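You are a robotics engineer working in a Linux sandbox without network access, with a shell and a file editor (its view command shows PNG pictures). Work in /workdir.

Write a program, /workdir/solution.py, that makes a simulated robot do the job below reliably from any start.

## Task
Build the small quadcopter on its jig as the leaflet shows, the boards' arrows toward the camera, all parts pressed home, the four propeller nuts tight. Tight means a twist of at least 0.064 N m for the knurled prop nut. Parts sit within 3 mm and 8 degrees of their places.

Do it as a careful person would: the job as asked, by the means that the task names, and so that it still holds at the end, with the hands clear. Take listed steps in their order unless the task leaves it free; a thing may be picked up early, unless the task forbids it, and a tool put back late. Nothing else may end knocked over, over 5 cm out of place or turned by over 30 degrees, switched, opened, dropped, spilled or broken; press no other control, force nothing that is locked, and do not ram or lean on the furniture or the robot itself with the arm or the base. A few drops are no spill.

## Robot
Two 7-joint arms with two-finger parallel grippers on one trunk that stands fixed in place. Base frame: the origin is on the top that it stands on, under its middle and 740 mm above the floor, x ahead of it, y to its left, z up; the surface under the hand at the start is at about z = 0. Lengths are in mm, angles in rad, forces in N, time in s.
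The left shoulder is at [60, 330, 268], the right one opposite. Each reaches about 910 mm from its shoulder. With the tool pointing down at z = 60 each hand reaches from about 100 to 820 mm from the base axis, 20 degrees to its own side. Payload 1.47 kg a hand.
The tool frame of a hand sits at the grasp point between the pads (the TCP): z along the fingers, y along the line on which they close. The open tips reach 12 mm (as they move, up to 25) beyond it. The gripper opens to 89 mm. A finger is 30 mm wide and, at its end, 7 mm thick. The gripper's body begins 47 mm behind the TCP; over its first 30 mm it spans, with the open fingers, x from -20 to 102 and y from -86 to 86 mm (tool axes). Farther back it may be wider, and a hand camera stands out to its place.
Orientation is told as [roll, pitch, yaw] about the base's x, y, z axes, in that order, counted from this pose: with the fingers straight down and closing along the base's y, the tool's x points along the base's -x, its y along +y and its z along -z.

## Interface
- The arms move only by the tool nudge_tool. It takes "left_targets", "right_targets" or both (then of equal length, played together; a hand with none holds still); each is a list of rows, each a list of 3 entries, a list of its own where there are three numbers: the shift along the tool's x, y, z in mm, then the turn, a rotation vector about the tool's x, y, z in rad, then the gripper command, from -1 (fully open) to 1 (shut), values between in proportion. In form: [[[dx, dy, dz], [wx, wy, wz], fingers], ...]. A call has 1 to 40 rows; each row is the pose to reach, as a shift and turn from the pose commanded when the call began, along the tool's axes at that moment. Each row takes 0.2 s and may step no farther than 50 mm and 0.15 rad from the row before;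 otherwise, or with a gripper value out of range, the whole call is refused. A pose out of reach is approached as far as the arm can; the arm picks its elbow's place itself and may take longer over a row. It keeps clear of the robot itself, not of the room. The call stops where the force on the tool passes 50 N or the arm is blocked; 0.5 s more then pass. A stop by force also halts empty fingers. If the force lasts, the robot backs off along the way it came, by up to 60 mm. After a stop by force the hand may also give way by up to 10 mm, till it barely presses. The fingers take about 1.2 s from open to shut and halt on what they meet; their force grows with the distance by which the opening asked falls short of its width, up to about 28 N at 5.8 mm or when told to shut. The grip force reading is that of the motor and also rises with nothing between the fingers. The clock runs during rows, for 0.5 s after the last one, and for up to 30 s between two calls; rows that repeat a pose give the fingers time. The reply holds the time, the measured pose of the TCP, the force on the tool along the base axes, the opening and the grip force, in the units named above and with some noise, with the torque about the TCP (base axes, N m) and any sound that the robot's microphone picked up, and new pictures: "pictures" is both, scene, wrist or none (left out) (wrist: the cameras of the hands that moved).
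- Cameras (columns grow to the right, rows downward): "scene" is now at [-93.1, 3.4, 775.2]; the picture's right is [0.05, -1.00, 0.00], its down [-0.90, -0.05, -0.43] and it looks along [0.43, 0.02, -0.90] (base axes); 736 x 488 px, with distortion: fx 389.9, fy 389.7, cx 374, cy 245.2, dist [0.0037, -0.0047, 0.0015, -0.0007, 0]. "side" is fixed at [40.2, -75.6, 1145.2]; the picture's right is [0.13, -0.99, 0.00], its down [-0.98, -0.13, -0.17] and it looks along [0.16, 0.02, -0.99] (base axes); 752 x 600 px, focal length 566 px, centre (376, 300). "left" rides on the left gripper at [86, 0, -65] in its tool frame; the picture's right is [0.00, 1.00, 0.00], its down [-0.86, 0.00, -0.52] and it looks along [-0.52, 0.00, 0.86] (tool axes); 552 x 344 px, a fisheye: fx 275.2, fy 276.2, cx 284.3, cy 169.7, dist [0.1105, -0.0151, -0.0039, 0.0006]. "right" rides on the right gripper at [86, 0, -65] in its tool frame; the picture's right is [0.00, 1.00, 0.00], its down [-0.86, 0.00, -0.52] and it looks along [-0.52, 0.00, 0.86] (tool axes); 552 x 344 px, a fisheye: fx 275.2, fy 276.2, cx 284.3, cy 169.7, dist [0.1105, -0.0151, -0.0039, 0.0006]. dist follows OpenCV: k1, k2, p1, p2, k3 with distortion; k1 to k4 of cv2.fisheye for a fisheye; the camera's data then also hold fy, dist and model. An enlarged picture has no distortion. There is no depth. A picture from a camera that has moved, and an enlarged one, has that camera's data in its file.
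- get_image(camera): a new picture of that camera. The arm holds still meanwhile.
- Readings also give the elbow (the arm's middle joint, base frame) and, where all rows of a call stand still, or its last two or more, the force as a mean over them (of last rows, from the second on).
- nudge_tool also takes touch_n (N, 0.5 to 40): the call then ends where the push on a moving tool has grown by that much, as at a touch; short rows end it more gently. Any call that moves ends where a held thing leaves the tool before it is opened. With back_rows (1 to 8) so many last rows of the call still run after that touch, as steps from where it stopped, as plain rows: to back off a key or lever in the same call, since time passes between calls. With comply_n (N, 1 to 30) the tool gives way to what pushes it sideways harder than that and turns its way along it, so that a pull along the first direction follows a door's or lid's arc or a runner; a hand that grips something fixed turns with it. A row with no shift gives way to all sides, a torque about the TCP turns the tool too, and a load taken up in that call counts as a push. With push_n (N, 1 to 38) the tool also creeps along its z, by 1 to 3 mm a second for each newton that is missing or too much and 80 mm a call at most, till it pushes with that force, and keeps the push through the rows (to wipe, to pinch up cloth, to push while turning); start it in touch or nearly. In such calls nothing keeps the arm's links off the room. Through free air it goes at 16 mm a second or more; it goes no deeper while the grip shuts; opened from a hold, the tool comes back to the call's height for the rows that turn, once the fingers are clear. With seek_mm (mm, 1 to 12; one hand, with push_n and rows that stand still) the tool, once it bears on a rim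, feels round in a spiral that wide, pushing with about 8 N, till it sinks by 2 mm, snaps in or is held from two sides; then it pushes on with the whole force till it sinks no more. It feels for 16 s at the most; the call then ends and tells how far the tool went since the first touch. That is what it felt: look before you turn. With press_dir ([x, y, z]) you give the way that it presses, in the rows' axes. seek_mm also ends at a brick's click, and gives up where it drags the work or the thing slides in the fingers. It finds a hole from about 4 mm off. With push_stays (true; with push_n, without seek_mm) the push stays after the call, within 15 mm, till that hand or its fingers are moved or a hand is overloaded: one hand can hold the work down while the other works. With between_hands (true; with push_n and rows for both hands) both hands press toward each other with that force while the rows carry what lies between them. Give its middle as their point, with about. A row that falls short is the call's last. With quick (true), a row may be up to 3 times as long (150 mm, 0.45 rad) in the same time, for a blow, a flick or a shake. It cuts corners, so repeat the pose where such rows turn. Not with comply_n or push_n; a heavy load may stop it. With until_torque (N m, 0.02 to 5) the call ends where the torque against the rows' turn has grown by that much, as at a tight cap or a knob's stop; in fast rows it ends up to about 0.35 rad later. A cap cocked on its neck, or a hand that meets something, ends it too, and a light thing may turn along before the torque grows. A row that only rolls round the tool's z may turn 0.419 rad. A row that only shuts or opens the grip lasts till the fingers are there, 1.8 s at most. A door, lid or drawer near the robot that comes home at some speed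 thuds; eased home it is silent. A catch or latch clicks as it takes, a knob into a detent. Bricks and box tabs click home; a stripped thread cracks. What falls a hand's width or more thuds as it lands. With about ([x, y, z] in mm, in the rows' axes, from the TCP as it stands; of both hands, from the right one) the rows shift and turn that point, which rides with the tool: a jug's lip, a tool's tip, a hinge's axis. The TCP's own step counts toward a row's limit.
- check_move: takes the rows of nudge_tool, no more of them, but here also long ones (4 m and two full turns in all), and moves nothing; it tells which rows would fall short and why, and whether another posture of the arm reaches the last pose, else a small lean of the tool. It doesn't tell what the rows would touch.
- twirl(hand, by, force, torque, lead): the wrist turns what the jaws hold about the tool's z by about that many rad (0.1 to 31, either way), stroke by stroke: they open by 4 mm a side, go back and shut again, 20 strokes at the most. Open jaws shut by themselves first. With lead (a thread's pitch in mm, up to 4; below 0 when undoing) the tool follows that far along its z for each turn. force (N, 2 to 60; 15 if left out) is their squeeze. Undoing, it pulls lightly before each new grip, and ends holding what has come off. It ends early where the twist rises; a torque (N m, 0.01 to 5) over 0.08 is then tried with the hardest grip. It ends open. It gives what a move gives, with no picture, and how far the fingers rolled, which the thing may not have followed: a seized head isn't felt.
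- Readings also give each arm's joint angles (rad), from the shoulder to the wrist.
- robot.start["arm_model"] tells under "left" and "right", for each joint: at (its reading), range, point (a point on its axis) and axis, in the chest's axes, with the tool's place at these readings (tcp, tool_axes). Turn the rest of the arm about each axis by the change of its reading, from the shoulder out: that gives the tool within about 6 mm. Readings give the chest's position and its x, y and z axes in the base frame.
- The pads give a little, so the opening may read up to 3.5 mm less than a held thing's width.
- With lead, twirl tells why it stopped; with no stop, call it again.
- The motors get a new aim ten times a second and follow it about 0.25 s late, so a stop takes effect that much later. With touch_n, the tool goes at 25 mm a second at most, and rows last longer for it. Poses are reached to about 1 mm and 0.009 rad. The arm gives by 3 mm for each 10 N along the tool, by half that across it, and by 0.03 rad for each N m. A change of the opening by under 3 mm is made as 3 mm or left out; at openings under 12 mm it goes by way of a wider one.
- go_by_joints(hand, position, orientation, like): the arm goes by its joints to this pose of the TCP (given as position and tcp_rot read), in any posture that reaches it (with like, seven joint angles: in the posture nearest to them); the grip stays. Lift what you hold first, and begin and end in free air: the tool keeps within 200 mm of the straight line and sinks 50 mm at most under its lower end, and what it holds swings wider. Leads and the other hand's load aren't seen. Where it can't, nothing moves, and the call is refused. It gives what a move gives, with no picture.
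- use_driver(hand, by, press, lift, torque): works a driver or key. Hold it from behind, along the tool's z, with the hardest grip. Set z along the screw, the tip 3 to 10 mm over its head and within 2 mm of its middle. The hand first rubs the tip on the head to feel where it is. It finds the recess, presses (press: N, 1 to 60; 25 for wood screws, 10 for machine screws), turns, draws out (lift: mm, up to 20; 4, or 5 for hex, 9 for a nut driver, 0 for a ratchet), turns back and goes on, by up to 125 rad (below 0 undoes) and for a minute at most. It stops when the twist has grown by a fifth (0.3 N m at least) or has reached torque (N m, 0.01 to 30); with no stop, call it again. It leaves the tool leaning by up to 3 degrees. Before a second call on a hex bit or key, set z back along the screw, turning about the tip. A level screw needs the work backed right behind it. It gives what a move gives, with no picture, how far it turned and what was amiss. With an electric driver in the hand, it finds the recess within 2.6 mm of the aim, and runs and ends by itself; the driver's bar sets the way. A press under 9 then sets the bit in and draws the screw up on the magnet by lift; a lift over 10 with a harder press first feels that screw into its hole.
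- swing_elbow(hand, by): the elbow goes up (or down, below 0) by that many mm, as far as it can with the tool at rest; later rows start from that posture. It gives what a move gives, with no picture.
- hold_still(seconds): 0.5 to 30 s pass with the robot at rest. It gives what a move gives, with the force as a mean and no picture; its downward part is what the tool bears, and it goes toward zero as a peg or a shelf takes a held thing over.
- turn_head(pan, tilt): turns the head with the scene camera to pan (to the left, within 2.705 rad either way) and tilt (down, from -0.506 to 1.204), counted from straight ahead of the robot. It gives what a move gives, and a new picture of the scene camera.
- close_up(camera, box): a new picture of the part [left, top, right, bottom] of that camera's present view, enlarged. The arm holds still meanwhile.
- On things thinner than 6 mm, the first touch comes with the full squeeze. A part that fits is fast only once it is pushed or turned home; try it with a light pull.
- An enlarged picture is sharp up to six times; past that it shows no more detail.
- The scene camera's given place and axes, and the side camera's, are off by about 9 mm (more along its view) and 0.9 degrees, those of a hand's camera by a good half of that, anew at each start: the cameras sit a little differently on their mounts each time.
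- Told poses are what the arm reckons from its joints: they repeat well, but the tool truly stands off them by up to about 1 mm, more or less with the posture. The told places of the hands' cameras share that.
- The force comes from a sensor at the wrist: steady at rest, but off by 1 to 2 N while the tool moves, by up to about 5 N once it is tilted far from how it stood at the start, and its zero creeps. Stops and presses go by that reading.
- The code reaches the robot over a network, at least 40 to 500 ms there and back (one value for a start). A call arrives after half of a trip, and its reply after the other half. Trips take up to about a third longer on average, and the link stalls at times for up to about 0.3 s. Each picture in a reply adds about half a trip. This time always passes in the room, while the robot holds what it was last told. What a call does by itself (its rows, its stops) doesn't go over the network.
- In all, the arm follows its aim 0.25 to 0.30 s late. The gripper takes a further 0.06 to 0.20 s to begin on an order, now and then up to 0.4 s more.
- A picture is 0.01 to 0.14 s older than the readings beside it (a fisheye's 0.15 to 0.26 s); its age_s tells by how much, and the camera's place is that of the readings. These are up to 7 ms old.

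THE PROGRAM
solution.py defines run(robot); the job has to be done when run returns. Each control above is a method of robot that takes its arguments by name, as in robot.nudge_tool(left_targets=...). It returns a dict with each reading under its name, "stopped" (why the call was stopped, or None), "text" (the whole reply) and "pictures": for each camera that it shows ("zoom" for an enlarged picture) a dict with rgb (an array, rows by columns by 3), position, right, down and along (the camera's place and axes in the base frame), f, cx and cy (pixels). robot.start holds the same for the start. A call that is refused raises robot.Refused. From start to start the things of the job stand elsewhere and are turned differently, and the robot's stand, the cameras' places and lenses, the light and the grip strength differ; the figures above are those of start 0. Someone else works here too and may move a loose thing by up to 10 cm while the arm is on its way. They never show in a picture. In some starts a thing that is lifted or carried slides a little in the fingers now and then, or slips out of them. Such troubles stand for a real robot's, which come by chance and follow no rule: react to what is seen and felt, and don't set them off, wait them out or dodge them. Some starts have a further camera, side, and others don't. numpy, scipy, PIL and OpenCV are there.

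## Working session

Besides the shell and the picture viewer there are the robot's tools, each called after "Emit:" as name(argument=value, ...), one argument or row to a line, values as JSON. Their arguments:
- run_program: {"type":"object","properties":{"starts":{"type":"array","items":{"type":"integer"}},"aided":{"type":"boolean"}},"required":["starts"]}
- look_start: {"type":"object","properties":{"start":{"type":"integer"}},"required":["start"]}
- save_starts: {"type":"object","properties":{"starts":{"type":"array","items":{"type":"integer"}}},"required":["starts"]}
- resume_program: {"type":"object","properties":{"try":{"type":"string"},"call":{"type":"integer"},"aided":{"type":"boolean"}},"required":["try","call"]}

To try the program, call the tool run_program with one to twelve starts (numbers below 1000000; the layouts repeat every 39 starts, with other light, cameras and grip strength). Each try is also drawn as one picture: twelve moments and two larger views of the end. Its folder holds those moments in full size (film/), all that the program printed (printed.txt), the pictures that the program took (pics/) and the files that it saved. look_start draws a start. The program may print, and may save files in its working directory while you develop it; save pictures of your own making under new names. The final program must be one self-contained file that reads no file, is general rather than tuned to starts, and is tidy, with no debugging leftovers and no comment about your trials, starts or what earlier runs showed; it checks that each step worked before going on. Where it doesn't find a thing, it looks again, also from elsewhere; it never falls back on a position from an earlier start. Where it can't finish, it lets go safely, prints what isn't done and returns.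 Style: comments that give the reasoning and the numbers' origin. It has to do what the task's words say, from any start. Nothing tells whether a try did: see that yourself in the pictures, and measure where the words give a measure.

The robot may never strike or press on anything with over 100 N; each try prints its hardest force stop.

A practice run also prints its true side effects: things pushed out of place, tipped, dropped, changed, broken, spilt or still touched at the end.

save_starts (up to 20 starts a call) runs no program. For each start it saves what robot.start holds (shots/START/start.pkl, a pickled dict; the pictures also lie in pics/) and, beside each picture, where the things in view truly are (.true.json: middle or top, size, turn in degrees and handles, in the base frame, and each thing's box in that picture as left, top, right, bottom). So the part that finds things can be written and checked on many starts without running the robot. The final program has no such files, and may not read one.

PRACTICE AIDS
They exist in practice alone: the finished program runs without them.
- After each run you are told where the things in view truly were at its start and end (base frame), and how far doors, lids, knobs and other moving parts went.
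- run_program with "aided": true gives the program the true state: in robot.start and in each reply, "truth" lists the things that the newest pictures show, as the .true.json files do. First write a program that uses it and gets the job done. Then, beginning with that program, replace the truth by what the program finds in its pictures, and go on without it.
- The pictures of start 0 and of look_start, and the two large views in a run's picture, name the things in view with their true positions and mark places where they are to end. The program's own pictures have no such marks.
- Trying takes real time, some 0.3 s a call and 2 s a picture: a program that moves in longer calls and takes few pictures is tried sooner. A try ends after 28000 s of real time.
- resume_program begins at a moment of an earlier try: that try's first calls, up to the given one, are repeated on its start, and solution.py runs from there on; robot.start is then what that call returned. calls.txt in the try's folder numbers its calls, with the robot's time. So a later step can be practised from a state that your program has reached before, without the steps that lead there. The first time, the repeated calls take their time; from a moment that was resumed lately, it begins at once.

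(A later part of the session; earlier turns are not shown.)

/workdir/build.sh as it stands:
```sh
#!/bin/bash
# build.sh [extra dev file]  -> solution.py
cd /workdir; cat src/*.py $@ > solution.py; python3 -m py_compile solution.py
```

```bash
cd /workdir && ls && ./build.sh && wc -l solution.py && python3 -m py_compile solution.py
```

```text
__pycache__
build.sh
dev
lg.sh
mm.py
mont.py
pics
runs
shots
solution.py
src
src_v1
src_v2
src_v3
start0
states
sub.py
t_tmp.py
tools_montage.py
truth.py
v
2613 solution.py
## ctx 11: noise floor in nearest_edges (3x), new antenna model, move.taken prior, antenna slope in pick. 4 runs go in parallel at the same speed as 2.
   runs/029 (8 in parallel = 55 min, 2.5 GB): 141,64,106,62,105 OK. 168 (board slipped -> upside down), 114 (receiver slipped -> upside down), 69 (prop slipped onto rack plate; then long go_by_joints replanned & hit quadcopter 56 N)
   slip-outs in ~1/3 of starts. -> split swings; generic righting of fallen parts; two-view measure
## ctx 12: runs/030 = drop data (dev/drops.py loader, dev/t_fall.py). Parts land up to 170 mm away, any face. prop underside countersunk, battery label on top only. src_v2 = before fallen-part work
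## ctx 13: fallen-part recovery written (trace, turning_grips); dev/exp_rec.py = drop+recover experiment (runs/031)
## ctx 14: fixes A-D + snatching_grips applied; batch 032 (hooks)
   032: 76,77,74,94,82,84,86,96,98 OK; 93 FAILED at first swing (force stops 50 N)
```

```bash
cd /workdir && cat src/80_job.py src/75_handling.py
```

```text
# ---------------------------------------------------------------------------------------------
# The job.
# ---------------------------------------------------------------------------------------------

class Job:
    def __init__(self, robot):
        self.mover = Mover(robot)
        self.lookout = Lookout(robot, self.mover)
        self.planner = self.hands = None

    def survey(self):
        for _ in range(3):
            try:
                self.lookout.survey()
                self.planner = Planner(self.mover)
                self.hands = Hands(self.mover, self.lookout, self.planner)
                return
            except Trouble as trouble:
                print(f"Looking round anew: {trouble}.")
        raise Hopeless("the workplace cannot be made out")

    def clear_away(self, parts):
        """The move that takes the first of these parts that can be gripped to a free spot, or None."""
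        moves = (self.planner.to_table(part, grips(part))
                 for part in map(self.lookout.examine, parts) for grips in (fetching_grips, turning_grips))
        return next(filter(None, moves), None)

    def next_move(self, seat, attempt):
        """The next move toward having a part on this seat. What is in the way goes first."""
        planner = self.planner
        self.lookout.trace()
        move = self.clear_away(planner.crowding(seat))
        if move is None:
            part = self.lookout.find(seat.kind)
            leaning_on_it = [other for other in planner.neighbours(part, 2) if other.kind is ANTENNA]
            move = (self.clear_away(leaning_on_it) or planner.next_move(part, seat, attempt)
                    or self.clear_away(planner.neighbours(part, 40))
                    or (part.fallen and planner.to_table(part, snatching_grips(part))))
            if not move:
                part.measured, part.fallen, self.mover.failed = False, True, []
                raise Trouble(f"the {seat.kind.name} cannot be gripped")
        return move

    def bring(self, seat):
        """Brings a part onto a seat and gives that move."""
        self.mover.failed = []
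        for attempt in range(20):
            try:
                move = self.next_move(seat, attempt)
                self.hands.pick(move)
                if move.seat:
                    self.hands.insert(move)
                    return move
                self.hands.put_down(move)
            except Trouble as trouble:
                print(f"Trying anew: {trouble}.")
                self.hands.recover()
        raise Hopeless(f"the {seat.kind.name} cannot be brought to its seat")

    def mount(self, seat):
        move = self.bring(seat)
        if seat.kind.press:
            self.hands.snap_in(move)
        if seat.kind is NUT:
            self.hands.tighten(move)
        self.mover.room.mounted.append(Part(seat.kind, move.on_frame))

    def withdraw(self):
        """Sets down what is still held and parks the working arm."""
        if self.hands:
            self.hands.recover()
            self.mover.use(None)


def run(robot):
    job, to_do = Job(robot), list(SEATS)
    try:
        job.survey()
        while to_do:
            job.mount(to_do[0])
            print(f"Mounted: {to_do.pop(0).name}.")
    except (Trouble, Hopeless, robot.Refused) as reason:
        print(f"Stopping, since {reason}. Not done: {'; '.join(seat.name for seat in to_do)}.")
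    try:
        job.withdraw()
    except (Trouble, Hopeless, robot.Refused) as reason:
        print(f"The hand is not parked, since {reason}.")


# ---------------------------------------------------------------------------------------------
# Handling a part: every step is checked by the fingers, the wrist's force or a picture.
# ---------------------------------------------------------------------------------------------

TIGHT = 0.064               # N m, as the task asks
THREAD_PITCH = 0.8          # of the M5 shafts
# Shifts along the tool's x and y for one try after another at a seat. A picture is least sure
# along its sight, which is x; and the pads hide the part's sides.
SEAT_TRIES = (0, 0), (1.1, 0), (-1.1, 0), (0, 0.9), (0, -0.9), (2.2, 0), (-2.2, 0)


class Hands:
    def __init__(self, mover, lookout, planner):
        self.mover, self.lookout, self.planner, self.room = mover, lookout, planner, mover.room
        self.held = None                    # the Move whose part has left the table and not arrived

    # Taking and carrying

    @staticmethod
    def holds(move):
        """The pads give, so the opening reads up to 3.5 mm under the part's width. One taken askew may turn."""
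        if move.arm.squeeze < 8:
            move.arm.set_opening(0)
        return min(move.width, move.kind.sides[0][1]) - 4.5 < move.arm.width < move.width + 1.5

    def check_hold(self, move):
        if not self.holds(move):
            raise Trouble(f"the {move.kind.name} has slipped out")

    def ban(self, move, tool, reason):
        """Keeps the planner from choosing this pose of the hand again."""
        self.mover.failed.append((move.arm, tool))
        raise Trouble(reason)

    def pick(self, move):
        arm, part, kind, raised = move.arm, move.part, move.kind, self.mover.raised
        tool, opening = part.pose @ move.grip, move.width + 2 * move.margin
        part.measured = False               # whatever happens now, it needs a new look afterwards
        self.lookout.take_up(arm)
        self.mover.travel(arm, self.mover.lifted(arm, tool))
        arm.set_opening(opening)
        if not arm.can_glide(tool):
            self.ban(move, tool, f"the {arm.side} arm cannot get down to the {kind.name}")
        # A last look from just above, in the posture of the grasp, takes out the arm's own error
        # and shows whether someone has moved the part meanwhile.
        tips = carry(tool, hand_model(move.width, move.width)[1])[:, 2].min()
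        rise = max(part.cloud()[:, 2].max(), 20) + 12 - tips
        if not arm.glide(raised(tool, rise), pace=25):
            self.ban(move, tool, f"the hand was stopped above the {kind.name}")
        view = arm.view(part.centre(), kind.radius + 8)
        slope = 0.02 if kind is ANTENNA else 0.002
        slack = 1.5, 1.5, 0.2, slope, slope, 0.01 if period_of(kind, part.pose) else 0.001
        fit = best_fit(view, kind.shape, [part.pose], 4, slack, shift(*(part.pose @ sides_as_it_lies(part)[0])[:3, 3]))
        if fit.share < 0.4:
            raise Trouble(f"the {kind.name} has moved")
        part.pose = fit.pose
        tool = part.pose @ move.grip
        arm.glide(raised(tool, rise - 7), pace=10)
        if not arm.glide(tool, pace=2.5, touch_n=4):
            if arm.pose[2, 3] - tool[2, 3] > 2:
                part.fallen = True
                self.ban(move, tool, f"the fingers met something beside the {kind.name}")
            arm.glide(shift(z=1.0) @ arm.pose)
        arm.set_opening(0)
        if not self.holds(move):
            arm.set_opening(opening)
            part.fallen = True
            self.ban(move, tool, f"the fingers missed the {kind.name}")
        # The pads centre the part between them; along x and z it is where it lay.
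        move.grip = move.taken = move.grip @ shift(*(inverse(tool) @ arm.pose)[:3, 3] * [1, 0, 1])
        self.room.remove(part)
        self.held = move
        arm.glide(raised(arm.aim, 14), pace=5)
        self.check_hold(move)

    def carry_over(self, move, height):
        """Carries the part to that height above its goal."""
        arm, tool, load = move.arm, move.goal @ move.grip, carry(inverse(move.grip), move.kind.cloud)
        self.mover.travel(arm, self.mover.lifted(arm, tool, load), load)
        self.check_hold(move)
        arrived = arm.glide(self.mover.raised(tool, height), pace=5, touch_n=8)
        self.check_hold(move)
        if not arrived:
            self.ban(move, tool, f"the {move.kind.name} was stopped on its way down")

    @staticmethod
    def measure_grip(move, view):
        """Finds in a picture how the part sits in the fingers; it may have slid or swung there."""
        arm = move.arm
        pads, expected = arm.pose @ shift(z=tip_reach(move.width) - 5), arm.pose @ inverse(move.taken)
        poses = [shift(z=-drop) @ pads @ turn(y=swing) @ inverse(pads) @ expected
                 for drop in (0, 2, -2, 4, 7) for swing in (0, -0.07, 0.07, -0.15, 0.15, -0.23, 0.23)]
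        if move.kind is ANTENNA:
            # Hanging by its head, it swings far more readily than it slides.
            fits = [refine([view], ANTENNA.shape, expected, (0.4, 0.5, 0.4, 0.01, 0.1, 0.002), pads, start)
                    for start in poses[:21]]
            fit = max(fits, key=lambda fit: fit.share)
        else:
            fit = best_fit(view, move.kind.shape, poses, 3, (1.0, 0.5, 0.5, 0.004, 0.008, 0.005), pads)
            # A picture tells distance poorly. Unless the part has plainly slid, it is as deep in the fingers as before.
            middle, fingers = carry(fit.pose, move.kind.middle), pads[:3, 2]
            sight, slid = middle - view.eye, (middle - carry(expected, move.kind.middle)) @ fingers
            if abs(slid) < 2.5:
                fit = fit._replace(pose=shift(*-sight * slid / (sight @ fingers)) @ fit.pose)
        if fit.share > 0.4:
            move.grip = inverse(fit.pose) @ arm.pose

    # Setting down on the table

    def put_down(self, move, insist=False):
        """Sets the part on the table. One that has swung in the fingers touches some millimetres early."""
        arm, part = move.arm, move.part
        self.carry_over(move, 25)
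        self.measure_grip(move, arm.view(carry(arm.pose @ inverse(move.grip), move.kind.middle), move.kind.radius + 8))
        tool = move.goal @ move.grip
        arm.glide(self.mover.raised(tool, 8), pace=10)
        if not arm.glide(shift(z=-1.5) @ tool, pace=0.8, touch_n=2.5):
            early = arm.pose[2, 3] - tool[2, 3]
            if early > 7 and not insist:
                self.ban(move, tool, f"something lies under the {move.kind.name}")
            part.fallen |= early > 3
            arm.glide(shift(z=0.5) @ arm.pose)
        arm.set_opening(move.width + 2 * move.margin)
        self.held, part.pose, part.set_down = None, move.after, True
        self.room.loose.append(part)
        arm.glide(self.mover.raised(arm.aim, 35), pace=12)

    def recover(self):
        """Empties the hand after a trouble: sets the part down, or notes where it must have fallen."""
        move = self.held
        if move is None:
            return
        arm, refuges = move.arm, self.planner.refuges(move)
        arm.set_opening(0)
        while self.holds(move):
            move.goal = move.after = next(refuges, None)
            if move.goal is None:
                raise Hopeless(f"the {move.kind.name} cannot be set down")
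            with contextlib.suppress(Trouble):
                self.put_down(move, insist=True)
                return
        # The fingers may have shut on the frame's pins instead, and must not lift it.
        arm.set_opening(move.width + 2 * RELEASE_MARGIN)
        print(f"The {move.kind.name} has fallen out of the fingers.")
        self.lookout.dropped = move.kind, carry(arm.pose @ inverse(move.grip), move.kind.middle) * [1, 1, 0]
        self.held, self.mover.failed = None, []

    # Mounting

    def align(self, move):
        """Measures the part in the fingers and its seat in one picture, so that the camera's error cancels."""
        arm, kind = move.arm, move.kind
        held, mouth = carry(arm.pose @ inverse(move.grip), kind.middle), move.goal[:3, 3] + [0, 0, move.seat.entry]
        view = arm.view((held + mouth) / 2, max(kind.radius + np.linalg.norm(held - mouth) / 2, 36))
        self.measure_grip(move, view)
        view.screens += placed(kind.shape, arm.pose @ inverse(move.grip))
        # The battery's seat is the deck, which has some play on its pins.
        shape = self.room.mounted[-1].shape() if kind is BATTERY else self.room.assembly()
        # A rim has two edges a millimetre apart, and a fit may catch on the wrong one; so several are made.
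        starts = [shift(*aside) @ arm.frame for aside in ((0, 0, 0), *ring_of(1.2, 0, 4))]
        starts += [pose for _, pose in search(view, shape, [arm.frame], 3, 0.3)]
        fits = [refine([view], shape, arm.frame, (1, 1, 0.4, 0.001, 0.001, 0.002), shift(*move.goal[:3, 3]), start,
                       reaches=(1, 0.6, 0.4, 0.4)) for start in starts]
        move.goal = max(fits, key=lambda fit: fit.share).pose @ move.on_frame

    def height_on_seat(self, move, expected):
        """How far above its place a picture shows the part; inf if it does not show it there."""
        arm, kind = move.arm, move.kind
        view = arm.view(carry(move.goal, kind.middle), max(kind.radius + 10, 36))
        view.screens += placed(self.room.assembly(), move.goal @ inverse(move.on_frame))
        poses = [shift(z=height) @ move.goal for height in (expected, *np.arange(0, move.seat.entry + 2, 2.5))]
        fit = best_fit(view, kind.shape, poses, 1.5, (0.5, 0.5, 1.5, 0.01, 0.01, 0.03 if kind.period else 0.001))
        return fit.pose[2, 3] - move.goal[2, 3] if fit.share > 0.4 else np.inf

    def is_down(self, move, height):
        """Whether the part may be let go, now that the hand has stopped that high above its goal.

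        The antenna can slide off its socket's rim and come down as far outside, 10 mm off its axis.
        A nut that has slid in the fingers may stand that much higher, on the tip of its shaft.
        """
        arm, kind, spare = move.arm, move.kind, move.seat.let_go - height
        if spare < 0 or kind not in (ANTENNA, NUT):
            return spare >= 0
        view = arm.view(carry(move.goal, kind.middle), kind.radius + 12)
        view.screens += placed(self.room.assembly(), move.goal @ inverse(move.on_frame))
        self.measure_grip(move, view)
        if kind is NUT:
            return np.linalg.norm((inverse(move.grip) - inverse(move.taken))[:3, 3]) < spare
        return np.linalg.norm((arm.pose @ inverse(move.grip) - move.goal)[:2, 3]) < 5

    def clear_of(self, move, height):
        """Lifts the open fingers till their tips are that high above the part's place."""
        rise = move.goal[2, 3] + height - move.arm.lowest()
        if rise > 1:
            move.arm.glide(shift(z=rise) @ move.arm.aim, pace=8)

    def insert(self, move):
        """Leads the part onto its seat and lets go."""
        arm, seat, kind = move.arm, move.seat, move.kind
        self.carry_over(move, seat.entry + 14)
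        for offset in SEAT_TRIES:
            self.align(move)
            tool = shift(*levelled(arm.aim)[:3, :2] @ offset) @ move.goal @ move.grip
            arm.glide(shift(z=seat.entry + 3) @ tool, pace=5)
            arm.heard_snap = False
            # The arm gives under the push, so the aim lies deeper.
            if self.holds(move) and arm.glide(shift(z=-2 - 0.7 * seat.push) @ tool, pace=1.2, touch_n=seat.push):
                arm.glide(shift(z=arm.pose[2, 3] - tool[2, 3]) @ tool, pace=4)
            # A part that has left the fingers here may well have dropped onto its seat.
            if not self.holds(move) or self.is_down(move, arm.pose[2, 3] - tool[2, 3]):
                arm.set_opening(move.width + 2 * RELEASE_MARGIN)
                self.clear_of(move, kind.press[0] + 5.5 if kind.press else kind.cloud[:, 2].max() + 11)
                if self.height_on_seat(move, seat.rest) < seat.rest + 2.5:
                    self.held = None
                    return
                arm.glide(shift(z=seat.rest) @ tool, pace=2.5, touch_n=4)
                arm.set_opening(0)
                self.check_hold(move)
            print(f"The {kind.name} did not go down; leading it on anew.")
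            arm.glide(shift(z=seat.entry + 14) @ tool, pace=5)
            self.check_hold(move)
        raise Trouble(f"the {kind.name} does not go onto its seat")

    @staticmethod
    def upright_over(move, height, opening):
        """The tool's pose with the fingers straight down and their tips that high above the part's place."""
        aside = (move.goal @ inverse(move.on_frame))[:3, 0] * move.seat.aside
        return shift(*move.goal[:3, 3] + aside + [0, 0, height + tip_reach(opening)]) @ levelled(move.arm.aim)

    def press(self, move):
        """Presses the part with the fingertips, harder step by step, till it snaps past its catch.

        The catches take 17 to 28 N. The arm gives on a slant, so each step takes back the drift.
        """
        arm = move.arm
        ready, home = (self.upright_over(move, height, 0) for height in move.kind.press)
        arm.glide(shift(z=max(5.5, arm.lowest() - move.goal[2, 3] - move.kind.press[0])) @ ready, pace=15)
        arm.glide(ready, pace=5)
        arm.set_opening(0)
        arm.glide(shift(z=5.5) @ home, pace=3)
        idle, aim = arm.force, home
        for _ in range(12):
            push = arm.force - idle
            aim = shift(*(home - arm.pose)[:2, 3] + 0.15 * push[:2], -np.clip((40 - push[2]) / 5, 1.5, 3.5)) @ aim
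            arm.glide(aim, pace=1.5)
            left = arm.pose[2, 3] - home[2, 3]
            if arm.heard_snap or arm.reply["stopped"] or (arm.force - idle)[2] > 36 or left < -3:
                break
        arm.glide(shift(z=left) @ home, pace=4)
        if arm.width > 5:
            arm.set_opening(move.width + 2 * RELEASE_MARGIN)
        arm.glide(shift(z=6.5) @ ready, pace=5)

    def snap_in(self, move):
        """Presses a part till it is heard to snap in. Failing that, a picture has to show it down."""
        for _ in range(3):
            if move.arm.heard_snap:
                return
            self.press(move)
        if not move.arm.heard_snap:
            move.arm.set_opening(FULL_OPENING / 2)
            if self.height_on_seat(move, 0) > 2.5:
                raise Hopeless(f"the {move.kind.name} cannot be pressed home")
            print(f"The {move.kind.name} is down, but was not heard to snap in.")

    def bears_twist(self, move):
        """Turns a nut on in small steps with the hardest grip. Tells whether it took the twist asked for."""
        arm = move.arm
        idle = arm.twist
        arm.set_opening(0)
        for _ in range(16):
            # A step adds 0.02 to 0.1 N m on a nut that is down.
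            arm.glide(*[arm.aim @ turn(z=0.012)] * 3)
            if arm.twist - idle > 1.3 * TIGHT:
                break
        tight = arm.twist - idle > 1.3 * TIGHT
        arm.set_opening(move.width + 8)
        return tight

    def tighten(self, move):
        """Tightens a nut. The fingers follow the thread and start anew each time, to stay off the blades."""
        arm = move.arm
        for _ in range(6):
            arm.glide(self.upright_over(move, 6.5, move.width), opening=move.width + 8, pace=8)
            if arm.twirl(by=31, force=15, torque=1.17 * TIGHT, lead=THREAD_PITCH):
                arm.glide(self.upright_over(move, 4, move.width), pace=8)
                if self.bears_twist(move):
                    self.clear_of(move, 25)
                    if self.height_on_seat(move, 0) < 2.5:
                        return
        raise Hopeless("the nut does not run down tight")
```

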